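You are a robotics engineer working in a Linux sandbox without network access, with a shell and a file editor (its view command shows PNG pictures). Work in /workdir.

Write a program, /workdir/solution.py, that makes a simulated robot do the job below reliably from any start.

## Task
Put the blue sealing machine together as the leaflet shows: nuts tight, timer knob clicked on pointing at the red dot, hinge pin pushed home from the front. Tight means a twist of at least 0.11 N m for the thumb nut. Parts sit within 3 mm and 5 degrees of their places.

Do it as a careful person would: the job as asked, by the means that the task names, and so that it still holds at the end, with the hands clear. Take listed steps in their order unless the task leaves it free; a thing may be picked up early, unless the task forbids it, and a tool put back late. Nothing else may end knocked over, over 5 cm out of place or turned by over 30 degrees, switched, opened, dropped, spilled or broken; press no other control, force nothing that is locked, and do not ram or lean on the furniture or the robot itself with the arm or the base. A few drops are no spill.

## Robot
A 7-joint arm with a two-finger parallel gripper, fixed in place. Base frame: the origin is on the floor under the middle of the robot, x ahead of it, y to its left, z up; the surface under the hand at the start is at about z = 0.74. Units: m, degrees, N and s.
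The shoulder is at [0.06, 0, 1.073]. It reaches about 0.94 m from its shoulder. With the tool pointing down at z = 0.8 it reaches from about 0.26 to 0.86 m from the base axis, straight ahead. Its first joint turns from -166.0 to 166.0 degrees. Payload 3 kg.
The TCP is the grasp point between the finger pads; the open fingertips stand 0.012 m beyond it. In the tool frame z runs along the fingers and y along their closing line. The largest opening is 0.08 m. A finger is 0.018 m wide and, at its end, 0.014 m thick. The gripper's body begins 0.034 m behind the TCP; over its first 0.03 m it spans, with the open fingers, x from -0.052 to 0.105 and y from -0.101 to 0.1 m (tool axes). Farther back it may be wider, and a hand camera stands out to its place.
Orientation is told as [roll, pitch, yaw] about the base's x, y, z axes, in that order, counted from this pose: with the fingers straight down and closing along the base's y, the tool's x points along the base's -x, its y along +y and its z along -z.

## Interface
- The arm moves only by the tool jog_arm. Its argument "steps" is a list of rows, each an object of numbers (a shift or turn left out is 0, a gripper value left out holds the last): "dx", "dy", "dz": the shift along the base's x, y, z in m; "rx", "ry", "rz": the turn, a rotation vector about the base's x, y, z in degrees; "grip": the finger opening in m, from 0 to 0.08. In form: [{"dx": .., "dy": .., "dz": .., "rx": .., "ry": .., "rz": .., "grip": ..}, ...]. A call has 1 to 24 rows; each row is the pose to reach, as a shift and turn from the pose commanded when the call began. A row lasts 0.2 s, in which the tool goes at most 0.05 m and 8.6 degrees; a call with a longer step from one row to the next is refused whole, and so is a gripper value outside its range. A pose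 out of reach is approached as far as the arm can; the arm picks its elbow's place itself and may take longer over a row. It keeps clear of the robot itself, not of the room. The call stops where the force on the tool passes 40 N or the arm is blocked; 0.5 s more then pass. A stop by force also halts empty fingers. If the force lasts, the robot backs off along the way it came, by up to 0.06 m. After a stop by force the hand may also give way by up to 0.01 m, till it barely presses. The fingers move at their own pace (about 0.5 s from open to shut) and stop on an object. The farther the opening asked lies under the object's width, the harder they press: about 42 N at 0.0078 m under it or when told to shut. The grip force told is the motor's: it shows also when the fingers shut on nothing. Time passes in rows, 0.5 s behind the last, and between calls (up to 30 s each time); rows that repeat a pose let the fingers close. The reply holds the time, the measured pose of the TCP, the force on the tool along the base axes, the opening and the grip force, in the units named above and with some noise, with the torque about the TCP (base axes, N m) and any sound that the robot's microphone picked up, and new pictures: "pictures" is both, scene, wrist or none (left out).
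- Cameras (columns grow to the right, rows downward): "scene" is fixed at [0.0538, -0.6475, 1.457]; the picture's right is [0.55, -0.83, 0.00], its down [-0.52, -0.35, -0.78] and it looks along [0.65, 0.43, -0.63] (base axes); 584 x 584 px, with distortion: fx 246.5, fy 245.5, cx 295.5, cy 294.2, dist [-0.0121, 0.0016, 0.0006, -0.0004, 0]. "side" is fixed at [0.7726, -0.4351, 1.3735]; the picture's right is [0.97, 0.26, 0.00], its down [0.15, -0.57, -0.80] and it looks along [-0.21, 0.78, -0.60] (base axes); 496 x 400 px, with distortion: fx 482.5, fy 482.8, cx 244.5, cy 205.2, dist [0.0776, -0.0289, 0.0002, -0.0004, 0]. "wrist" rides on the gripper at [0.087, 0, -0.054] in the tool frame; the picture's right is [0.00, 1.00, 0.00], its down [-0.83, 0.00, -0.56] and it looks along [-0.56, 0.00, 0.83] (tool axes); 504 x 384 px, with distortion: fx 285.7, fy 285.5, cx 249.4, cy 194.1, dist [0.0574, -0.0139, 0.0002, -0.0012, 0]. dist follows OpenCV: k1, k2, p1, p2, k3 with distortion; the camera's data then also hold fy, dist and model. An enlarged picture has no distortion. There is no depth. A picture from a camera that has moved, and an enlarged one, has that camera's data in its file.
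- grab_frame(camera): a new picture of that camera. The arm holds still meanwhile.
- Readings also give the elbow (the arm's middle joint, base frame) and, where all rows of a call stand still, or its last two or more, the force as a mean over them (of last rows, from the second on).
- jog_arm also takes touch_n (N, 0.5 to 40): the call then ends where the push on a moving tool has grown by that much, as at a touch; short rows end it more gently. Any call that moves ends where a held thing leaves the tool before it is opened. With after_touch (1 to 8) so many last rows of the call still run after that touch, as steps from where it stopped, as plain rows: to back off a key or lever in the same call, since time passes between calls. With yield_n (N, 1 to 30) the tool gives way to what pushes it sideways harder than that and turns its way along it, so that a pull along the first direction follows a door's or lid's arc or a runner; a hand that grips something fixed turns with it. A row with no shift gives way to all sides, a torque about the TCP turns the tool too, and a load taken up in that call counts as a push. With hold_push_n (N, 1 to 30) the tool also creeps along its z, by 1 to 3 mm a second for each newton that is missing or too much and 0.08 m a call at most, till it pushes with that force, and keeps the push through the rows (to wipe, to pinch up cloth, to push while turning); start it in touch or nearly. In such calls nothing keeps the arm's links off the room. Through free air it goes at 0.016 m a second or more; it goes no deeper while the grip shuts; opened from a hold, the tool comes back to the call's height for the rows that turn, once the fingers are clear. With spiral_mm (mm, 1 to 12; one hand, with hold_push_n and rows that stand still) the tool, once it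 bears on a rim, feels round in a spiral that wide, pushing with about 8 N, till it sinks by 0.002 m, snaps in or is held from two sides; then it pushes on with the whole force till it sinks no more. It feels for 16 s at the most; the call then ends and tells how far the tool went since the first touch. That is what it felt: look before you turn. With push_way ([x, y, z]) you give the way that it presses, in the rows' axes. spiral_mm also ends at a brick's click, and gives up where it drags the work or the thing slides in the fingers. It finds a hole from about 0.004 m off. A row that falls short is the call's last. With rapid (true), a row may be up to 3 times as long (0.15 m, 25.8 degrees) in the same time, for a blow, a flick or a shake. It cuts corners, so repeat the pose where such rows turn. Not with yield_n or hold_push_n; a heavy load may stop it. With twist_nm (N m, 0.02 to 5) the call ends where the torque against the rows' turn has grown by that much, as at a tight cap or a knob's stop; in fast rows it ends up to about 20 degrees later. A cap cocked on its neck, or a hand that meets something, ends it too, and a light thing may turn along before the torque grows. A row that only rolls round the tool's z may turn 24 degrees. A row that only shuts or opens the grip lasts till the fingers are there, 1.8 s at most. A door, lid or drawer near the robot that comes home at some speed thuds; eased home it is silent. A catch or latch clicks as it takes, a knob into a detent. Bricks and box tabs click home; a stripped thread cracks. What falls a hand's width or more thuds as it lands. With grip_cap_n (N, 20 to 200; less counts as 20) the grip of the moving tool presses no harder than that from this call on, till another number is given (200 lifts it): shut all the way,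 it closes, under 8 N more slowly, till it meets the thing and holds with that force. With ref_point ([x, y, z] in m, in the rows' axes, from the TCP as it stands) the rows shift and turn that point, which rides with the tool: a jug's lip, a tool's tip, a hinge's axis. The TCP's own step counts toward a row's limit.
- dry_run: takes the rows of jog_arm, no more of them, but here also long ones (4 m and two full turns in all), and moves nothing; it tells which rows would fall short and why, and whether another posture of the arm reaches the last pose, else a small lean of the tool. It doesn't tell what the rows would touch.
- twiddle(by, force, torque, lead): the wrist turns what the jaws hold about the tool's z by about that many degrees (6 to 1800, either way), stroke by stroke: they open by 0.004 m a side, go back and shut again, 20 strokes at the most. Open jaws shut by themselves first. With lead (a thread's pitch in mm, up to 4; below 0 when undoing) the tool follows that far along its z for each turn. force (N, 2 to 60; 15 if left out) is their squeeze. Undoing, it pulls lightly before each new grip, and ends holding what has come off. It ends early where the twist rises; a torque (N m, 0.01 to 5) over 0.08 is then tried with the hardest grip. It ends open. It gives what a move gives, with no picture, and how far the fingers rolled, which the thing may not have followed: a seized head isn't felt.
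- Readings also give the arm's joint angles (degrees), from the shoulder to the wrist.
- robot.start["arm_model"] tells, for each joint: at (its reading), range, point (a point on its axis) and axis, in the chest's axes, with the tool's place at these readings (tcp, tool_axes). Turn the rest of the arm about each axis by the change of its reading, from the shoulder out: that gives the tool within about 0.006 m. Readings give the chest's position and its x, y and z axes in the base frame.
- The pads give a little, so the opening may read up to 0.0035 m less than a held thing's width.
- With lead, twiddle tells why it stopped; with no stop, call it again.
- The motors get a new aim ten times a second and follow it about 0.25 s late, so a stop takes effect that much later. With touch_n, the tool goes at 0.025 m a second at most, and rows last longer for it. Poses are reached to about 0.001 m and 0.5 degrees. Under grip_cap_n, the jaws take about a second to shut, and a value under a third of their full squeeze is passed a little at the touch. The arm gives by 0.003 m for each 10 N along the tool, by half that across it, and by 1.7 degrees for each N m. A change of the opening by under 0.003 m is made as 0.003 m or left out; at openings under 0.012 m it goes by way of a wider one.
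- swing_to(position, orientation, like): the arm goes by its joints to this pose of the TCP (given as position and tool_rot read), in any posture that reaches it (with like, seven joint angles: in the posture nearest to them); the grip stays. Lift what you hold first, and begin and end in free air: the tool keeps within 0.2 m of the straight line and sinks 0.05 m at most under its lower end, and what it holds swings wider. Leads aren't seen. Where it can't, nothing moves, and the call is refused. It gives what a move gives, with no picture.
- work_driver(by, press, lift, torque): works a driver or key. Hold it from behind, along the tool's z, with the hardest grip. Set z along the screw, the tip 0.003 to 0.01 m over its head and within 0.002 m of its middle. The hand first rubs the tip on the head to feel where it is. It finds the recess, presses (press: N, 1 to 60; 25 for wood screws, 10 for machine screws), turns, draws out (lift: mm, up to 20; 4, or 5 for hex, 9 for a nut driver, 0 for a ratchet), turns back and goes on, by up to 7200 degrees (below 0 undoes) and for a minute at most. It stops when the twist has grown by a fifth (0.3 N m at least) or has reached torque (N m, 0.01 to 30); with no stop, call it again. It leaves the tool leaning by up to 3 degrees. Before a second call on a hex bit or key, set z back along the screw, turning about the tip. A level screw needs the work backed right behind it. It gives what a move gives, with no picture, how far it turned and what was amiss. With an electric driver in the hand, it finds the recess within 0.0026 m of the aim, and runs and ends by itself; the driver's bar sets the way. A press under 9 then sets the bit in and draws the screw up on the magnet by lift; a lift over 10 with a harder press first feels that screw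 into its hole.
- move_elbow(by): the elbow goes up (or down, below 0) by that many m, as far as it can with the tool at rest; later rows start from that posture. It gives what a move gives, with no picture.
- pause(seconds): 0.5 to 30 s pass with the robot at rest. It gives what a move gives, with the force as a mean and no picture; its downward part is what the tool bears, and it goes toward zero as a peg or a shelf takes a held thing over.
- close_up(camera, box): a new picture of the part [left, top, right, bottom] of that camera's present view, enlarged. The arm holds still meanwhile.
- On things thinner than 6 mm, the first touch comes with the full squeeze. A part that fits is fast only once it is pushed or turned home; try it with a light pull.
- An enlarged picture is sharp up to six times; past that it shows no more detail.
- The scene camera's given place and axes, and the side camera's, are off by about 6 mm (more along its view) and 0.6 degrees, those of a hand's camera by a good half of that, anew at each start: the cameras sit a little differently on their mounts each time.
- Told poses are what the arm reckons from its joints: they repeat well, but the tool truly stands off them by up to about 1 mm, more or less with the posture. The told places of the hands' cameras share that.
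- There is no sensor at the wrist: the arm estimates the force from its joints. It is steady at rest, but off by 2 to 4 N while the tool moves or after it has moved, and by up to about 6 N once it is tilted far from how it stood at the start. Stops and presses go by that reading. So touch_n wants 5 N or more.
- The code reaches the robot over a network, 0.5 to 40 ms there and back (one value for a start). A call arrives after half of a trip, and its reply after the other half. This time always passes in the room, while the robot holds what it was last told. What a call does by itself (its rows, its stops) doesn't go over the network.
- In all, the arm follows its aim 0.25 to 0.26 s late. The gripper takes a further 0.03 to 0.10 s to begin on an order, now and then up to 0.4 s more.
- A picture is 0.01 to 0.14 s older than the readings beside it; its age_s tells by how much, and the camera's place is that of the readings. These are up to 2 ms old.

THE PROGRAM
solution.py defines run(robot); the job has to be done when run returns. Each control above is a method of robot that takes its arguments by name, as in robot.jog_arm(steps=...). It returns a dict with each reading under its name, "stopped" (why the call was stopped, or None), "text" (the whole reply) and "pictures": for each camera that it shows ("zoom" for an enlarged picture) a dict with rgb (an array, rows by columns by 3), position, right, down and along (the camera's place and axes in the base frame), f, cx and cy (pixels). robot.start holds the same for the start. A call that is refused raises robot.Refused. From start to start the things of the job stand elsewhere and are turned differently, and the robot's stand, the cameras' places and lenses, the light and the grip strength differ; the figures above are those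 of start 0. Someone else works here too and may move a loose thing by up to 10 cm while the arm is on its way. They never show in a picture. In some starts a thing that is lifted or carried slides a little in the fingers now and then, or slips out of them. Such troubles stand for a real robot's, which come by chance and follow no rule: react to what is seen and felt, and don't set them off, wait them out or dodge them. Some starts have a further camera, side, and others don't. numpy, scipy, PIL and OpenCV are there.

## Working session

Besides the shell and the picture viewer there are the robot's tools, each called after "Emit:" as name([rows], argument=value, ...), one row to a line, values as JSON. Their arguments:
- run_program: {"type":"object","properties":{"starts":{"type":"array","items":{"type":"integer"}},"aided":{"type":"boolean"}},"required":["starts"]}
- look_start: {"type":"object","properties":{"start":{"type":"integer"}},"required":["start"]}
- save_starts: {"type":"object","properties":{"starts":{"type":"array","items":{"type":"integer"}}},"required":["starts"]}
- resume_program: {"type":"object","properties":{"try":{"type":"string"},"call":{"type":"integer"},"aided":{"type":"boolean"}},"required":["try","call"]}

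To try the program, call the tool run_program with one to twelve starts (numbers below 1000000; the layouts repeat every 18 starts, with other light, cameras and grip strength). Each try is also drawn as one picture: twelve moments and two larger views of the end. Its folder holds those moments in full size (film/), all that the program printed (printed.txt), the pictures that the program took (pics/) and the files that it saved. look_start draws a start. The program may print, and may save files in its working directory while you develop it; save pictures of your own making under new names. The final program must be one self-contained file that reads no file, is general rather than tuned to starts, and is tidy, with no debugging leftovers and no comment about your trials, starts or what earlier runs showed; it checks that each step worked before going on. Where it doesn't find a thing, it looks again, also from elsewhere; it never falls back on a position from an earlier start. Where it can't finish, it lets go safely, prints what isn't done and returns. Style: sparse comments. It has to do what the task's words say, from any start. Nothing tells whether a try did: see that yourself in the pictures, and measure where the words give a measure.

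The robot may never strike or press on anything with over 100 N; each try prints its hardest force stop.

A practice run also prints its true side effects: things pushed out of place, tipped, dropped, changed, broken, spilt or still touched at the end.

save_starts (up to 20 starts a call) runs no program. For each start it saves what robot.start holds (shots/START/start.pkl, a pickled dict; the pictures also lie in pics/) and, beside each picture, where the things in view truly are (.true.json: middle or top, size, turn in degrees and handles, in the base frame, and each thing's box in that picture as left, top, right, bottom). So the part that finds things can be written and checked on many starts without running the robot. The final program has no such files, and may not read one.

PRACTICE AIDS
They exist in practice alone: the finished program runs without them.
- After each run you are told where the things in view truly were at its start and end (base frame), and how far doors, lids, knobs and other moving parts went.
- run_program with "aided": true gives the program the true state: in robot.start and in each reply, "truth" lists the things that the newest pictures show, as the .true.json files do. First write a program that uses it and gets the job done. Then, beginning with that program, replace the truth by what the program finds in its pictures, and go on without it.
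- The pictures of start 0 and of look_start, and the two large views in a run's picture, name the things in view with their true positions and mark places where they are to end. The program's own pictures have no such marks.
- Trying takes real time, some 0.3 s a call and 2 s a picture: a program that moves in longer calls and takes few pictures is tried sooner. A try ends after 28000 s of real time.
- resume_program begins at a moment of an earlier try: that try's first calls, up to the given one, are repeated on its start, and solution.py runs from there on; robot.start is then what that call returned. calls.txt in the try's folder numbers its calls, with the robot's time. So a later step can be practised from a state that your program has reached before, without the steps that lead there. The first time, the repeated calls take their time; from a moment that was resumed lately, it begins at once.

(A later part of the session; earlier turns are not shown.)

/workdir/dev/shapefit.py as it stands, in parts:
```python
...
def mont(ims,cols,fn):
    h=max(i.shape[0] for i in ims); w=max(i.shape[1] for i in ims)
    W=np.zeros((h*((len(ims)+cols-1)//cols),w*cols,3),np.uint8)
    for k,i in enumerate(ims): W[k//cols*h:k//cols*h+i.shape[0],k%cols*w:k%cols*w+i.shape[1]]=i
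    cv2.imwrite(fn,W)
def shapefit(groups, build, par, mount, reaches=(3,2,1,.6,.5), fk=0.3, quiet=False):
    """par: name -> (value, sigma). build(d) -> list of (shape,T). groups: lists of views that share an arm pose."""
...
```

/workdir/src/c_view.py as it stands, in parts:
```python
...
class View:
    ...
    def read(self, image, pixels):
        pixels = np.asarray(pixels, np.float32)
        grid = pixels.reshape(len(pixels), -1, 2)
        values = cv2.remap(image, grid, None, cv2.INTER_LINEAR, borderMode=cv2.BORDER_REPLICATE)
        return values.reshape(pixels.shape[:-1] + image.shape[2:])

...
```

```bash
cd /workdir && ls -la . src dev && cat src/a_geom.py
```

```text
.:
total 52
drwxr-xr-x  8 agent agent  4096 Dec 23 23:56 .
drwxr-xr-x 22 root  root   4096 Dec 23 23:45 ..
drwxr-xr-x  2 agent agent  4096 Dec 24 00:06 dev
drwxr-xr-x  2 agent agent  4096 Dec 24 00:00 pics
drwxr-xr-x 17 agent agent  4096 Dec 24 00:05 runs
drwxr-xr-x 20 agent agent  4096 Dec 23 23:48 shots
-rw-r--r--  1 agent agent 19649 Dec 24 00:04 solution.py
drwxr-xr-x  2 agent agent  4096 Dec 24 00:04 src
drwxr-xr-x  3 agent agent  4096 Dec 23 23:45 start0

dev:
total 56
drwxr-xr-x 2 agent agent 4096 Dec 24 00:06 .
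drwxr-xr-x 8 agent agent 4096 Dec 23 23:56 ..
-rw-r--r-- 1 agent agent 1823 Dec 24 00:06 colstat.py
-rw-r--r-- 1 agent agent 1875 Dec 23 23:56 fitbase.py
-rw-r--r-- 1 agent agent 1919 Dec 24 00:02 fitfing.py
-rw-r--r-- 1 agent agent 4122 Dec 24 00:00 fitparts.py
-rw-r--r-- 1 agent agent  468 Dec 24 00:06 handm.py
-rw-r--r-- 1 agent agent  545 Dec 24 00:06 leaf.py
-rw-r--r-- 1 agent agent 2793 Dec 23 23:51 lib0.py
-rw-r--r-- 1 agent agent  703 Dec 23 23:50 mont.py
-rw-r--r-- 1 agent agent 3449 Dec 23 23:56 shapefit.py
-rw-r--r-- 1 agent agent 3947 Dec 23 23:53 tri.py
-rw-r--r-- 1 agent agent  962 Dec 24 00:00 zoomreg.py

src:
total 32
drwxr-xr-x 2 agent agent 4096 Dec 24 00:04 .
drwxr-xr-x 8 agent agent 4096 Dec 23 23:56 ..
-rw-r--r-- 1 agent agent 5337 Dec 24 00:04 a_geom.py
-rw-r--r-- 1 agent agent 6028 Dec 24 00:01 c_view.py
-rw-r--r-- 1 agent agent 6047 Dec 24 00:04 e_arm.py
"""Assembles the blue sealing machine. Lengths are in mm and angles in degrees throughout."""
import cv2
import numpy as np
from scipy.spatial.transform import Rotation


# ---------------------------------------------------------------- poses

def pose(x=0.0, y=0.0, z=0.0, yaw=0.0, pitch=0.0, roll=0.0):
    T = np.eye(4)
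    T[:3, :3] = Rotation.from_euler("xyz", [roll, pitch, yaw], degrees=True).as_matrix()
    T[:3, 3] = x, y, z
    return T


def nudge(six):
    T = np.eye(4)
    T[:3, :3] = cv2.Rodrigues(np.radians(np.asarray(six[3:], float)))[0]
    T[:3, 3] = six[:3]
    return T


def displaced(T, six):
    """T shifted along, and turned in place about, the outer frame's axes."""
    moved = nudge(six) @ T
    moved[:3, 3] = T[:3, 3] + six[:3]
    return moved


def inv(T):
    return np.linalg.inv(T)


def apply(T, points):
    return np.asarray(points, float) @ T[:3, :3].T + T[:3, 3]


def unit(v):
    v = np.asarray(v, float)
    return v / (np.linalg.norm(v, axis=-1, keepdims=True) + 1e-12)


def wrap(angle):
    return (angle + 180.0) % 360.0 - 180.0


def yaw_of(T):
    return float(np.degrees(np.arctan2(T[1, 0] - T[0, 1], T[0, 0] + T[1, 1])))


def tilt_of(T):
    return float(np.degrees(np.arccos(np.clip(T[2, 2], -1, 1))))


def turn_between(A, B):
    return Rotation.from_matrix(B[:3, :3] @ A[:3, :3].T).as_rotvec(degrees=True)


def gap(A, B):
    return float(np.linalg.norm(A[:3, 3] - B[:3, 3])), float(np.linalg.norm(turn_between(A, B)))


def raised(T, height):
    return pose(z=height) @ T


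# ---------------------------------------------------------------- shapes

class Shape:
    """Edge samples to look for, and convex solids that hide them."""

    def __init__(self, step=2.5):
        self.step = step
        self.points, self.tangents, self.radii = np.zeros((0, 3)), np.zeros((0, 3)), np.zeros(0)
        self.solids = []

    def _add(self, points, tangents, radii):
        self.points = np.vstack([self.points, points])
        self.tangents = np.vstack([self.tangents, unit(np.broadcast_to(tangents, points.shape))])
        self.radii = np.r_[self.radii, np.broadcast_to(radii, len(points))]

    def line(self, a, b, radius=0.0, step=None):
        """A sharp edge or, with a radius, both outlines of a rod or rounded edge."""
        a, b = np.array(a, float), np.array(b, float)
        n = max(2, int(np.linalg.norm(b - a) / (step or self.step) + 0.437))
        points = a + np.outer((np.arange(n) + 0.5) / n, b - a)
        for r in {radius, -radius} if radius == 0 else (radius, -radius):
            self._add(points, b - a, r)
        return self

    def outline(self, x0, x1, y0, y1, z, radius=0.0):
        r = radius
        corners = [(x0 + r, y0 + r), (x1 - r, y0 + r), (x1 - r, y1 - r), (x0 + r, y1 - r)]
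        for a, b in zip(corners, corners[1:] + corners[:1]):
            self.line((*a, z - r), (*b, z - r), r)
        return self

    def circle(self, centre, radius, axis=2, n=20):
        u, v = np.eye(3)[(axis + 1) % 3], np.eye(3)[(axis + 2) % 3]
        t = np.arange(n)[:, None] * 2 * np.pi / n
        self._add(centre + radius * (np.cos(t) * u + np.sin(t) * v), np.cos(t) * v - np.sin(t) * u, 0.0)
        return self

    def block(self, x0, x1, y0, y1, z0, z1, radius=0.0):
        low = np.array([x0, min(y0, y1), z0]) + radius
        high = np.array([x1, max(y0, y1), z1]) - radius
        normals = np.vstack([np.eye(3), -np.eye(3)])
        if radius:
            t = np.arange(16) * np.pi / 8
            fan = np.c_[np.cos(t), np.sin(t), 0 * t]
            normals = np.vstack([np.roll(fan, k, axis=1) for k in range(3)])
        self.solids.append((normals, np.maximum(normals * low, normals * high).sum(1) + radius))
        return self

    def box(self, x0, x1, y0, y1, z0, z1, posts=False):
        self.block(x0, x1, y0, y1, z0, z1).outline(x0, x1, y0, y1, z1)
        for x in (x0, x1) if posts else ():
            self.line((x, y0, z0), (x, y0, z1)).line((x, y1, z0), (x, y1, z1))
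        return self

    def rod(self, start, length, radius, axis=2, step=1.2):
        w, u, v = (np.eye(3)[(axis + k) % 3] for k in range(3))
        t = np.arange(16)[:, None] * np.pi / 8
        normals = np.vstack([np.cos(t) * u + np.sin(t) * v, w, -w])
        self.solids.append((normals, normals @ start + np.r_[np.full(16, radius * 0.98), length, 0]))
        return self.line(start, start + w * length, radius, step)

    def hides(self, T, eye, points, margin):
        back = inv(T)
        eye, points = apply(back, eye), apply(back, points)
        hidden = np.zeros(len(points), bool)
        for normals, offsets in self.solids:
            room = offsets + margin - normals @ eye
            rate = (points - eye) @ normals.T
            t = room / np.where(np.abs(rate) < 1e-9, 1e-9, rate)
            enter = np.where(rate <= -1e-9, t, 0).max(1).clip(0, None)
            leave = np.where(rate > -1e-9, t, 1).min(1).clip(None, 1)
            hidden |= enter < leave
        return hidden


def finger_shape(opening):
    shape = Shape()
    for side in (-1, 1):
        inner = side * opening / 2
        shape.block(-9.5, 9.5, inner, inner + side * 14, -12, 9)
        shape.block(-11, 11, inner + side * 8, inner + side * 21, 6, 20)
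        shape.block(-12, 12, inner + side * 10, inner + side * 30, 18, 50)
    return shape
```

```bash
cd /workdir && cat src/c_view.py && cat src/e_arm.py
```

```text
# ---------------------------------------------------------------- pictures and edge fitting

class View:
    """One picture. `mount` is the shared, learnt correction to the camera's told pose."""

    def __init__(self, picture, mount=None, hand=None, opening=None):
        self.rgb = np.asarray(picture["rgb"])
        self.height, self.width = self.rgb.shape[:2]
        self.focal = np.array([picture["f"], picture.get("fy") or picture["f"]], float)
        self.centre = np.array([picture["cx"], picture["cy"]], float) - 0.5
        self.dist = np.zeros(5) if picture.get("dist") is None else np.array(picture["dist"], float)
        self.told = np.eye(4)
        axes = np.column_stack([picture["right"], picture["down"], picture["along"]])
        self.told[:3, :3] = Rotation.from_matrix(axes).as_matrix()
        self.told[:3, 3] = np.array(picture["position"]) * 1000
        self.mount = np.zeros(6) if mount is None else mount
        self.hand = hand
        self.fingers = [] if hand is None else [(finger_shape(opening), hand)]
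        self.tone = np.log(cv2.GaussianBlur(self.rgb.astype(np.float32), (0, 0), 0.7) + 20)

    @property
    def pose(self):
        return self.told @ nudge(self.mount)

    def project(self, points):
        local = apply(inv(self.pose), points)
        depth = np.maximum(local[..., 2], 1.0)
        x, y = (local[..., 0] / depth).clip(-2, 2), (local[..., 1] / depth).clip(-2, 2)
        k1, k2, p1, p2, k3 = self.dist
        r2 = np.minimum(x * x + y * y, 3.0)
        gain = 1 + r2 * (k1 + r2 * (k2 + r2 * k3))
        u = x * gain + 2 * p1 * x * y + p2 * (r2 + 2 * x * x)
        v = y * gain + p1 * (r2 + 2 * y * y) + 2 * p2 * x * y
        return np.stack([u, v], -1) * self.focal + self.centre

    def inside(self, pixels, border=3):
        return ((pixels >= border) & (pixels <= [self.width - 1 - border, self.height - 1 - border])).all(-1)

    def read(self, image, pixels):
        pixels = np.asarray(pixels, np.float32)
        grid = pixels.reshape(len(pixels), -1, 2)
        values = cv2.remap(image, grid, None, cv2.INTER_LINEAR, borderMode=cv2.BORDER_REPLICATE)
        return values.reshape(pixels.shape[:-1] + image.shape[2:])

    def shows(self, points, others=(), margin=1.0):
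        eye = self.pose[:3, 3]
        seen = self.inside(self.project(points))
        for shape, T in self.fingers + list(others):
            seen[seen] = ~shape.hides(T, eye, points[seen], margin)
        return seen

    def edges_of(self, shape, T, others=()):
        """Visible samples in the shape's frame, with their pixels, normals and pixels per mm."""
        eye = self.pose[:3, 3]
        sight = shape.points - apply(inv(T), eye)
        aside = np.cross(shape.tangents, unit(sight))
        local = shape.points + unit(aside) * shape.radii[:, None]
        points = apply(T, local)
        seen = self.shows(points, others) & (np.linalg.norm(aside, axis=1) > 0.2)
        seen[seen] = ~shape.hides(T, eye, points[seen], -0.12)
        pixels = self.project(points[seen])
        along = unit(self.project(apply(T, local[seen] + 0.1 * shape.tangents[seen])) - pixels)
        scale = self.focal[0] / np.linalg.norm(sight[seen], axis=1)
        return local[seen], pixels, along[:, ::-1] * [1, -1], scale

    def match(self, shape, T, reach, others=()):
        """For each visible sample, the likeliest picture edge within `reach` mm."""
        local, pixels, normals, scale = self.edges_of(shape, T, others)
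        if not len(local):
            return local, pixels, normals, scale, scale
        span = np.clip(reach * scale, 2.0, 40.0)
        steps = np.arange(-np.ceil(span.max()) - 1.5, np.ceil(span.max()) + 2, 0.5)
        line = pixels[:, None] + steps[:, None] * normals[:, None]
        aside = normals[:, None, ::-1] * [1, -1]
        profile = sum(self.read(self.tone, line + k * aside) for k in (-1.3, 0, 1.3)) / 3
        light = np.exp(profile)
        slope = np.linalg.norm(light[:, 2:] - light[:, :-2], axis=2)
        contrast = np.linalg.norm(profile[:, 3:-1] - profile[:, 1:-3], axis=2)
        left, mid, right = slope[:, :-2], slope[:, 1:-1], slope[:, 2:]
        offsets = steps[2:-2] + 0.25 * (right - left) / np.maximum(2 * mid - left - right, 1e-6)
        peak = (mid > left) & (mid >= right) & (np.abs(steps[2:-2]) <= span[:, None])
        merit = peak * contrast / (contrast + 0.15) * np.exp(-(steps[2:-2] / span[:, None]) ** 2)
        best = np.arange(len(local)), merit.argmax(1)
        weight = peak[best] * np.clip((contrast[best] - 0.025) / 0.06, 0, 1)
        return local, pixels + (offsets[best] * peak[best])[:, None] * normals, normals, scale, weight


def adjust(sights, sigma, reaches):
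    """Robust least squares over edge matches.

    sights(x) lists (view, shape, pose, others) for parameters x; sigma is the prior on each parameter.
    Returns x, the share of visible samples that lie on an edge, and their number.
    """
    sigma = np.asarray(sigma, float)
    x = np.zeros(len(sigma))

    def misses(x):
        return np.concatenate([((view.project(apply(T, m[0])) - m[1]) * m[2]).sum(1)
                               for (view, _, T, _), m in zip(sights(x), matches)])

    for reach in reaches:
        matches = [view.match(shape, T, reach, others) for view, shape, T, others in sights(x)]
        scale, weight = (np.concatenate([m[k] for m in matches]) for k in (3, 4))
        if len(weight) < 8:
            return x, 0.0, 0
        start, base = x.copy(), misses(x)
        J = np.column_stack([(misses(x + 0.01 * e) - base) / 0.01 for e in np.eye(len(x))])
        for shrink in (1.0, 0.7, 0.5, 0.35, 0.25):
            miss = base + J @ (x - start)
            w = weight / (1 + (miss / np.maximum(0.5, 0.6 * shrink * reach * scale)) ** 2) ** 2 / 4
            x = x - np.linalg.solve(J.T * w @ J + np.diag(sigma ** -2), J.T * w @ miss + x / sigma ** 2)
    good = (np.abs(misses(x)) < np.maximum(0.9, 0.35 * scale)) & (weight > 0.3)
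    return x, float(good.mean()), int(good.sum())


# ---------------------------------------------------------------- the arm

class Trouble(Exception):
    """A step did not go as planned; the caller looks again and retries."""


class Arm:
    """Moves the hand frame: origin between the pads, z up the fingers, camera on the -x side."""

    def __init__(self, robot):
        self.robot = robot
        self.mount, self.pads = np.zeros(6), np.zeros(3)
        self.heard = ""
        self.take(robot.start)
        self.resync()
        model = robot.start["arm_model"]
        joints = np.array(model["point"]) * 1000
        self.shoulder = joints[1] + np.array(robot.start["chest position"]) * 1000
        self.stretch = np.linalg.norm(joints[3] - joints[1]) + np.linalg.norm(joints[4] - joints[3])
        to_wrist = joints[4] - np.array(model["tcp"]) * 1000
        self.wrist_up = abs(to_wrist @ model["axis"][6])
        self.wrist_aside = np.linalg.norm(np.cross(to_wrist, model["axis"][6]))

    def take(self, reply):
        roll, pitch, yaw = reply["tool_rot"]
        self.told = pose(*np.array(reply["position"]) * 1000, yaw, pitch, roll)
        self.opening = reply["grip_width"] * 1000
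        self.force = np.array(reply["wrist_force"], float)
        self.heard += reply["text"]
        self.reply = reply
        return reply

    def resync(self, aim=None):
        self.aim, self.averaged = self.told.copy() if aim is None else aim, 1

    @property
    def hand(self):
        return self.told @ pose(*self.pads)

    @property
    def goal(self):
        return self.aim @ pose(*self.pads)

    def bearing(self, point):
        return float(np.degrees(np.arctan2(point[1] - self.shoulder[1], point[0] - self.shoulder[0])))

    def twist(self, T):
        """The hand's yaw from its bearing, unwrapped over the range of the last joint."""
        return wrap(yaw_of(T) - self.bearing(T[:3, 3]) - 45) + 45

    def slack(self, T):
        """How much farther the arm could stretch at this pose."""
        back = apply(inv(T), self.shoulder) - [0, 0, self.wrist_up]
        return self.stretch - np.hypot(np.hypot(*back[:2]) - self.wrist_aside, back[2])

    def between(self, A, B, speed):
        bearings = self.bearing(A[:3, 3]), self.bearing(B[:3, 3])
        yaw = self.twist(B) - self.twist(A) + wrap(bearings[1] - bearings[0])
        leans = [turn_between(pose(yaw=yaw_of(T)), T) for T in (A, B)]
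        turn = np.hypot(yaw, np.linalg.norm(leans[1] - leans[0]))
        rows = max(1, int(np.ceil(max(gap(A, B)[0] / (0.2 * speed), turn / 6.0))))
        path = []
        for s in np.arange(1, rows + 1) / rows:
            s -= 0.04 * np.sin(2 * np.pi * s)
            T = nudge([0, 0, 0, *(leans[0] + s * (leans[1] - leans[0]))]) @ pose(yaw=yaw_of(A) + s * yaw)
            T[:3, 3] = A[:3, 3] + s * (B[:3, 3] - A[:3, 3])
            path.append(T @ pose(*-self.pads))
        return path

    def path(self, targets, speed):
        return [T for A, B in zip([self.goal, *targets], targets) for T in self.between(A, B, speed)]

    def row(self, T):
        values = np.r_[(T[:3, 3] - self.aim[:3, 3]) / 1000, turn_between(self.aim, T)]
        return dict(zip(("dx", "dy", "dz", "rx", "ry", "rz"), map(float, values)))

    def reaches(self, *targets):
        path = self.path(targets, 150)
        rows = [self.row(T) for T in path[::-(len(path) // 24 + 1)][::-1]]
        return "short by" not in self.robot.dry_run(steps=rows)["text"]

    def move(self, *targets, speed=150.0, grip=None, touch=None, free=True, dwell=0):
        """Goes through the targets at `speed` mm/s. True if a touch of `touch` N ended the move."""
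        path = self.path(targets, speed)
        path += path[-1:] * dwell
        options = {} if touch is None else {"touch_n": touch}
        while path:
            leg, path = path[:24], path[24:]
            rows = [self.row(T) for T in leg]
            if grip is not None:
                rows[0]["grip"] = float(np.clip(grip / 1000, 0, 0.08))
            stopped = self.take(self.robot.jog_arm(steps=rows, **options))["stopped"]
            if stopped and touch and "as was asked" in stopped:
                places = np.array([T[:3, 3] for T in [self.aim] + leg])
                line = np.linspace(places[:-1], places[1:], 30).reshape(-1, 3)
                nearest = np.linalg.norm(line - self.told[:3, 3], axis=1).argmin()
                self.aim = leg[nearest % len(leg)].copy()
                self.aim[:3, 3] = line[nearest]
                self.averaged = min(self.averaged, 3)
                return True
            if stopped:
                self.resync()
                raise Trouble(stopped)
            self.aim = leg[-1]
        if free:
            # The commanded pose is never told: keep the record of it on the mean of the readings.
            self.averaged = 1 if gap(self.aim, self.told)[0] > 2.5 else min(self.averaged + 1, 8)
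            shift = (self.told[:3, 3] - self.aim[:3, 3]) / self.averaged
            self.aim = displaced(self.aim, [*shift, *turn_between(self.aim, self.told) / self.averaged])
        return False

    def grip(self, opening):
        self.take(self.robot.jog_arm(steps=[{"grip": float(np.clip(opening / 1000, 0, 0.08))}]))
        if self.reply["stopped"]:
            self.resync()

    def look(self):
        picture = self.robot.grab_frame(camera="wrist")["pictures"]["wrist"]
        return View(picture, self.mount, self.hand, self.opening)

    def zoom(self, view, point, size):
        """An enlarged picture, `size` mm wide, round a point of the present view."""
        frame = np.array([view.width, view.height])
        half = view.focal[0] * size / 2 / max(apply(inv(view.pose), point)[2], 20)
        half = np.clip(half / view.width, 1 / 12, 0.45) * frame
        middle = np.clip(view.project(point), half, frame - half)
        box = [int(round(v)) for v in np.r_[middle - half, middle + half]]
        picture = self.robot.close_up(camera="wrist", box=box)["pictures"]["zoom"]
        return View(picture, self.mount, view.hand, self.opening)
```

```bash
cd /workdir && cat dev/shapefit.py && cat dev/fitbase.py | head -120 && tail -80 solution.py
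```

```text
import pickle, sys
for f in ('a_geom','c_view'): exec(open(f'/workdir/src/{f}.py').read())
def loadview(fn, mount):
    r=pickle.load(open(fn,'rb')); p=r['pictures'].get('zoom') or r['pictures']['wrist']
    if 'position' not in r: r=pickle.load(open(fn.rsplit('_',1)[0]+'.pkl','rb'))
    ro=r['tool_rot']; H=pose(*(np.array(r['position'])*1000),ro[2],ro[1],ro[0])
    v=View(p,mount,H,r['grip_width']*1000); v.c0=v.centre.copy(); v.told0=v.told.copy(); v.zoom='zoom' in r['pictures'] or p.get('dist') is None; return v
def draw(v,items,sc=1):
    im=cv2.resize(v.rgb[:,:,::-1].copy(),None,fx=sc,fy=sc,interpolation=cv2.INTER_CUBIC)
    for it in items:
        _,px,_,_=v.edges_of(*it)
        for p in px:
            q=(p+0.5)*sc-0.5; im[int(round(q[1])),int(round(q[0]))]=(0,255,0)
    return im
def mont(ims,cols,fn):
    h=max(i.shape[0] for i in ims); w=max(i.shape[1] for i in ims)
    W=np.zeros((h*((len(ims)+cols-1)//cols),w*cols,3),np.uint8)
    for k,i in enumerate(ims): W[k//cols*h:k//cols*h+i.shape[0],k%cols*w:k%cols*w+i.shape[1]]=i
    cv2.imwrite(fn,W)
def shapefit(groups, build, par, mount, reaches=(3,2,1,.6,.5), fk=0.3, quiet=False):
    """par: name -> (value, sigma). build(d) -> list of (shape,T). groups: lists of views that share an arm pose."""
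    par=dict(par)
    for i,s in enumerate([3,3,5,.4,.4,.4]): par.setdefault(f'm{i}',(mount[i],s))
    for n in ('du','dv','zu','zv'): par.setdefault(n,(0,1e-3))
    for g in range(len(groups)):
        for i in range(6): par[f'_g{g}_{i}']=(0,fk if i<3 else fk/6)
    names=list(par); x0=np.array([par[n][0] for n in names],float); sg=np.array([par[n][1] for n in names],float); x=x0.copy()
    views=[v for g in groups for v in g]
    def setup(x):
        d=dict(zip(names,x)); mount[:]=[d[f'm{i}'] for i in range(6)]
        for gi,g in enumerate(groups):
            for v in g:
                v.centre=v.c0+([d['zu'],d['zv']] if v.zoom else [d['du'],d['dv']])
                v.told=v.hand@nudge([d[f'_g{gi}_{i}'] for i in range(6)])@inv(v.hand)@v.told0
        return build(d)
    def loc(v,s,T):
        return s.points+unit(np.cross(s.tangents,unit(s.points-apply(inv(T),v.pose[:3,3]))))*s.radii[:,None]
    for reach in reaches:
        items=setup(x); M=[]
        for v in views:
            for k,(s,T) in enumerate(items):
                m=v.match(s,T,reach,[it for j,it in enumerate(items) if j!=k])
                if not len(m[0]): continue
                L=loc(v,s,T); idx=np.array([np.abs(L-q).sum(1).argmin() for q in m[0]])
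                M.append((v,k,idx,m))
        def res(x):
            items=setup(x)
            return np.concatenate([((v.project(apply(items[k][1],loc(v,*items[k])[idx]))-m[1])*m[2]).sum(1) for v,k,idx,m in M])
        sc=np.concatenate([m[3][3] for m in M]); wt=np.concatenate([m[3][4] for m in M])
        b=res(x); J=np.column_stack([(res(x+1e-4*e)-b)/1e-4 for e in np.eye(len(x))]); xs=x.copy()
        for sh in (1,.7,.5,.35,.25):
            r=b+J@(x-xs); w=wt/(1+(r/np.maximum(.5,.6*sh*reach*sc))**2)**2/1
            H=J.T*w@J+np.diag(sg**-2.); x=x-np.linalg.solve(H,J.T*w@r+(x-x0)/sg**2)
        r=b+J@(x-xs)
    print('median px',np.median(np.abs(r[wt>.5])).round(3),'inl',((np.abs(r)<1)&(wt>.3)).mean().round(2))
    sd=np.sqrt(np.diag(np.linalg.inv(H)))
    if not quiet: print(', '.join(f'{n}={a:.2f}({s:.2f})' for n,a,s,g in zip(names,x,sd,sg) if n[0]!='_' and g>0.002))
    return dict(zip(names,x)), setup(x)
exec(open('/workdir/dev/shapefit.py').read())
from types import SimpleNamespace as NS
mount=np.zeros(6); D='runs/005_start3/'
groups=[[loadview(D+f'b{k}{s}.pkl',mount) for s in ('','_0','_1')] for k in range(10)]
# frame: origin at bed centre on the bed's top
def build(d):
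    d=NS(**d); s=Shape(4)
    s.block(d.bx0,d.bx1,-d.by,d.by,-58,d.bz,d.br).outline(d.bx0,d.bx1,-d.by,d.by,d.bz,d.br)
    s.outline(-d.bedx,d.bedx,-d.bedy,d.bedy,0)
    for y in (-1,1):
        s.box(d.sx0,d.sx1,y*d.sy0,y*d.sy1,-1,d.sz)
        s.box(d.cx0,d.cx1,y*d.cy0,y*d.cy1,0,d.cz,True)
        for yy in (d.cy0,d.cy1): s.circle((d.hx,y*yy,d.hz),d.hr,1)
        for x in (d.st0,d.st1): s.rod((x,y*d.sty,2),10,d.str)
    for x in (d.p0,d.p1): s.rod((x,d.py,1),7,d.pr); s.circle((x,d.py,d.pz),d.ptr,n=8)
    s.box(d.w0,d.w1,-d.cy0,d.cy0,0,d.wz); s.box(d.v0,d.v1,-d.cy0,d.cy0,0,d.vz)
    s.circle((d.dx,d.dy,d.dz),d.dr); s.rod((d.kx,d.ky,0),6,d.kr).circle((d.kx,d.ky,d.kz),d.ktr,n=12)
    return [(s,pose(d.X,d.Y,d.Z,d.yaw))]
geo=dict(bx0=-169,bx1=131,by=41.5,bz=-0.3,br=3,bedx=104,bedy=19.3,sx0=-80,sx1=80,sy0=20.5,sy1=37.3,sz=1,cx0=-161.5,cx1=-127.5,cy0=14.7,cy1=20.3,cz=39,hx=-144.5,hz=28,hr=3.6,st0=-55,st1=55,sty=25.3,str=2.5,p0=-95,p1=95,py=0,pr=2,pz=13.8,ptr=.8,w0=-130.5,w1=-126,wz=17.7,v0=-161,v1=-156,vz=17,dx=96,dy=-29,dz=0,dr=2.3,kx=110.7,ky=-29,kr=3,kz=10,ktr=1.7)
T=pose(491,127,798.3,84)@pose(19,-1.3)
base=dict(X=(T[0,3],5),Y=(T[1,3],5),Z=(798.3,2),yaw=(84,1))
d,it=shapefit(groups,lambda d:build({**geo,**d}),base,mount,(6,4,2),fk=0.01)
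base={k:(d[k],v[1]) for k,v in base.items()}
d,it=shapefit(groups,build,{**{k:(v,1.5) for k,v in geo.items()},**base,**{n:(0,1) for n in ('du','dv','zu','zv')}},mount,(2,1.5,1,.6,.5))
for g in range(10): print(np.round([d[f'_g{g}_{i}'] for i in range(6)],2))
mont([draw(groups[g][i],it,1.5) for g,i in [(1,1),(1,2),(6,1),(6,2)]],2,'pics/m.png')
        options = {} if touch is None else {"touch_n": touch}
        while path:
            leg, path = path[:24], path[24:]
            rows = [self.row(T) for T in leg]
            if grip is not None:
                rows[0]["grip"] = float(np.clip(grip / 1000, 0, 0.08))
            stopped = self.take(self.robot.jog_arm(steps=rows, **options))["stopped"]
            if stopped and touch and "as was asked" in stopped:
                places = np.array([T[:3, 3] for T in [self.aim] + leg])
                line = np.linspace(places[:-1], places[1:], 30).reshape(-1, 3)
                nearest = np.linalg.norm(line - self.told[:3, 3], axis=1).argmin()
                self.aim = leg[nearest % len(leg)].copy()
                self.aim[:3, 3] = line[nearest]
                self.averaged = min(self.averaged, 3)
                return True
            if stopped:
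                self.resync()
                raise Trouble(stopped)
            self.aim = leg[-1]
        if free:
            # The commanded pose is never told: keep the record of it on the mean of the readings.
            self.averaged = 1 if gap(self.aim, self.told)[0] > 2.5 else min(self.averaged + 1, 8)
            shift = (self.told[:3, 3] - self.aim[:3, 3]) / self.averaged
            self.aim = displaced(self.aim, [*shift, *turn_between(self.aim, self.told) / self.averaged])
        return False

    def grip(self, opening):
        self.take(self.robot.jog_arm(steps=[{"grip": float(np.clip(opening / 1000, 0, 0.08))}]))
        if self.reply["stopped"]:
            self.resync()

    def look(self):
        picture = self.robot.grab_frame(camera="wrist")["pictures"]["wrist"]
        return View(picture, self.mount, self.hand, self.opening)

    def zoom(self, view, point, size):
        """An enlarged picture, `size` mm wide, round a point of the present view."""
        frame = np.array([view.width, view.height])
        half = view.focal[0] * size / 2 / max(apply(inv(view.pose), point)[2], 20)
        half = np.clip(half / view.width, 1 / 12, 0.45) * frame
        middle = np.clip(view.project(point), half, frame - half)
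        box = [int(round(v)) for v in np.r_[middle - half, middle + half]]
        picture = self.robot.close_up(camera="wrist", box=box)["pictures"]["zoom"]
        return View(picture, self.mount, view.hand, self.opening)
import pickle, time
def run(robot):
    t0=time.time()
    a = Arm(robot); log = []; things = {}
    rng = np.random.default_rng(int(robot.start['pictures']['wrist']['rgb'].sum()))
    def note(r):
        for t in r['truth']: things[(t['name'], *t['centre'])] = t
    note(robot.start)
    def snap(tag):
        r = robot.grab_frame(camera='wrist'); note(r)
        log.append(dict(tag=tag, pic=r['pictures']['wrist'], hand=a.hand, opening=a.opening, truth=r['truth']))
    log.append(dict(tag='scene', pic=robot.start['pictures']['scene'], hand=None, opening=None, truth=robot.start['truth']))
    get = lambda n: [np.array(t['centre']) * 1000 for t in things.values() if t['name'] == n]
    b = a.bearing(get('sealer base')[0])
    for d in (-25, 0, 25):
        a.move(pose(60, 0, 1080, b + d) @ pose(540, pitch=10), dwell=1); snap('survey')
    def hover(P, h, yaw, tag):
        T = pose(P[0], P[1], 740 + h, yaw) @ pose(87 - 0.64 * (h + 54))
        while a.slack(T) < 15 or np.hypot(T[0, 3] - 60, T[1, 3]) > 720: T = displaced(T, [*(-5 * unit(T[:2, 3] - [60, 0])), 0, 0, 0, 0])
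        a.move(T, dwell=1); snap(tag)
    P = get('wire cover')[0]; hover(P, 170, a.bearing(P), 'rest'); hover(P, 170, a.bearing(P) - 45, 'rest')
    P = get('pressing arm')[0]; hover(P, 220, a.bearing(P), 'arm')
    P = get('sealer base')[0]; hover(P, 220, a.bearing(P), 'base')
    for P in get('thumb nut')[1:4:2]: hover(P, 150, a.bearing(P) + rng.uniform(-40, 90), 'nut')
    P = get('timer knob')[0]; hover(P, 150, a.bearing(P), 'knob')
    P = get('hinge pin')[0]; hover(P, 150, a.bearing(P), 'pin')
    if rng.random() < 2:
        for yaw in (0, 90):
            a.move(pose(520, 150, 900, yaw), grip=30, dwell=2)
            v = View(robot.start['pictures']['side']); u = v.project(apply(a.hand, [0, 0, 70]))
            if v.inside(u, 60):
                u = np.clip(u, [110, 88], [386, 312])
                r = robot.close_up(camera='side', box=[int(u[0] - 110), int(u[1] - 88), int(u[0] + 110), int(u[1] + 88)])
                log.append(dict(tag='hand', pic=r['pictures']['zoom'], hand=a.hand, opening=a.opening, truth=[]))
    pickle.dump(dict(log=log, things=list(things.values())), open('log.pkl', 'wb'))
    print(time.time()-t0)
```

```bash
cd /workdir && cat dev/colstat.py && cat > dev/showlog.py <<'E'
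import pickle,sys,cv2,numpy as np
exec(open('/workdir/dev/shapefit.py').read())
d=pickle.load(open(f'runs/007_start{sys.argv[1]}/log.pkl','rb'))
mont([e['pic']['rgb'][:,:,::-1] for e in d['log'] if e['tag'] not in('scene','hand')],3,'pics/m.png')
for t in d['things']: print(t)
E
python dev/showlog.py 27 | cut -c1-260
```

```text
exec(open('/workdir/dev/shapefit.py').read())
import glob, collections
P={'insulating bar':[(x,0,2.5) for x in (-70,0,70)],'heating wire':[(-90,0,1),(90,0,1),(0,0,0)],'wire cover':[(x,0,4.5) for x in (-60,0,60)],'clamp plate':[(x,0,1.5) for x in (-70,0,70)],
 'pressing arm':[(x,0,15) for x in (-135,-60,0,60)],'grip':[(125,0,15)],'thumb nut':[(5.5,0,7.5),(-5.5,0,7.5),(0,5.5,7.5),(0,-5.5,7.5),(0,0,-3)],'timer knob':[(4,0,8),(0,0,-2)],'sealer base':[(-95,0,10),(138,15,10),(-80,30,10)],'bed':[(0,0,10),(60,0,10)],'hinge pin':[(0,-23,0)],'sealer leaflet':[(200,0,0),(-203,0,0)]}
S=collections.defaultdict(list); ims=[]
for f in sorted(glob.glob('runs/007*/log.pkl')):
    L=pickle.load(open(f,'rb')); ref=None
    for e in L['log']:
        if e['tag'] in('hand','scene'): continue
        v=View(e['pic'],None,e['hand'],e['opening'])
        lg=np.log(cv2.GaussianBlur(v.rgb.astype(np.float32),(0,0),.7)+4); F=np.dstack([lg[...,0]-lg[...,1],lg[...,1]-lg[...,2],lg[...,1]])
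        wood=(F[...,0]>.1)&(F[...,1]>.2); med=np.median(F[wood],0); med[2]=np.percentile(F[wood][:,2],75)
        S['med'].append(med); S['wood']+=list((F[wood]-med)[::500])
        if e['tag']=='survey': continue
        for t in e['truth']:
            for n in [t['name']]+{'pressing arm':['grip'],'sealer base':['bed']}.get(t['name'],[]):
                if n not in P: continue
                Q=apply(pose(*np.array(t['centre'])*1000,t['yaw']),P[n]); Q=Q[v.shows(Q)&(np.linalg.norm(Q-v.pose[:3,3],axis=1)<400)]
                if len(Q): S[n]+=list(v.read(F,v.project(Q))-med)
    if f[-10:-8] in ('19','23','27','31'): ims+=[L['log'][k]['pic']['rgb'][:,:,::-1] for k in (2,4,10)]
for n,a in S.items():
    a=np.array(a); print(f'{n:15s}',len(a),*[np.round(np.percentile(a[:,k],[2,15,50,85,98]),2) for k in range(3)])
mont(ims,3,'pics/m.png')
{'name': 'sealer base', 'centre': [0.698, 0.146, 0.788], 'size': [0.3, 0.085, 0.097], 'yaw': -76.0, 'tilt': 0, 'foot_top_z': [0.74, 0.837]}
{'name': 'insulating bar', 'centre': [0.623, 0.508, 0.754], 'size': [0.206, 0.014, 0.005], 'yaw': -16.0, 'tilt': 0, 'foot_top_z': [0.752, 0.757]}
{'name': 'heating wire', 'centre': [0.597, 0.421, 0.753], 'size': [0.206, 0.012, 0.002], 'yaw': -16.0, 'tilt': 0, 'foot_top_z': [0.752, 0.754]}
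{'name': 'wire cover', 'centre': [0.61, 0.464, 0.756], 'size': [0.16, 0.039, 0.009], 'yaw': -16.0, 'tilt': 0, 'foot_top_z': [0.752, 0.761]}
{'name': 'clamp plate', 'centre': [0.635, 0.55, 0.753], 'size': [0.16, 0.024, 0.003], 'yaw': -16.0, 'tilt': 0, 'foot_top_z': [0.752, 0.755]}
{'name': 'clamp plate', 'centre': [0.586, 0.382, 0.753], 'size': [0.16, 0.024, 0.003], 'yaw': -16.0, 'tilt': 0, 'foot_top_z': [0.752, 0.755]}
{'name': 'pressing arm', 'centre': [0.538, 0.13, 0.755], 'size': [0.307, 0.029, 0.031], 'yaw': -93.0, 'tilt': 0, 'foot_top_z': [0.74, 0.77]}
{'name': 'hinge pin', 'centre': [0.461, -0.023, 0.767], 'size': [0.016, 0.016, 0.06], 'yaw': -109.0, 'tilt': 90, 'foot_top_z': [0.757, 0.777]}
{'name': 'thumb nut', 'centre': [0.595, -0.027, 0.747], 'size': [0.018, 0.018, 0.015], 'yaw': 80.0, 'tilt': 0, 'foot_top_z': [0.74, 0.755]}
{'name': 'thumb nut', 'centre': [0.596, -0.089, 0.747], 'size': [0.018, 0.018, 0.015], 'yaw': -95.0, 'tilt': 0, 'foot_top_z': [0.74, 0.755]}
{'name': 'thumb nut', 'centre': [0.802, 0.032, 0.747], 'size': [0.018, 0.018, 0.015], 'yaw': 90.0, 'tilt': 0, 'foot_top_z': [0.74, 0.755]}
{'name': 'thumb nut', 'centre': [0.632, -0.085, 0.747], 'size': [0.018, 0.018, 0.015], 'yaw': 83.0, 'tilt': 0, 'foot_top_z': [0.74, 0.755]}
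{'name': 'timer knob', 'centre': [0.779, -0.129, 0.748], 'size': [0.019, 0.019, 0.017], 'yaw': 132.0, 'tilt': 0, 'foot_top_z': [0.74, 0.757]}
{'name': 'tartlet insert', 'centre': [0.525, -0.266, 0.751], 'size': [0.154, 0.05, 0.023], 'yaw': -91.0, 'tilt': 0, 'foot_top_z': [0.74, 0.763]}
{'name': 'short divider', 'centre': [0.6, -0.266, 0.759], 'size': [0.105, 0.002, 0.026], 'yaw': -90.0, 'tilt': 0, 'foot_top_z': [0.746, 0.772]}
{'name': 'pin block', 'centre': [0.461, -0.023, 0.761], 'size': [0.05, 0.06, 0.042], 'yaw': -109.0, 'tilt': 0, 'foot_top_z': [0.74, 0.782]}
{'name': 'short divider', 'centre': [0.64, -0.266, 0.759], 'size': [0.105, 0.002, 0.026], 'yaw': -90.0, 'tilt': 0, 'foot_top_z': [0.746, 0.772]}
{'name': 'sealer leaflet', 'centre': [0.923, 0.169, 0.873], 'size': [0.42, 0.193, 0.265], 'yaw': -90.0, 'tilt': 0, 'foot_top_z': [0.74, 1.005]}
{'name': 'parts rest', 'centre': [0.61, 0.465, 0.746], 'size': [0.19, 0.092, 0.012], 'yaw': -106.0, 'tilt': 0, 'foot_top_z': [0.74, 0.752]}
{'name': 'long divider', 'centre': [0.68, -0.266, 0.759], 'size': [0.155, 0.002, 0.026], 'yaw': -90.0, 'tilt': 0, 'foot_top_z': [0.746, 0.772]}
{'name': 'teal lid', 'centre': [0.785, -0.256, 0.754], 'size': [0.169, 0.119, 0.029], 'yaw': -90.0, 'tilt': 0, 'foot_top_z': [0.74, 0.769]}
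```

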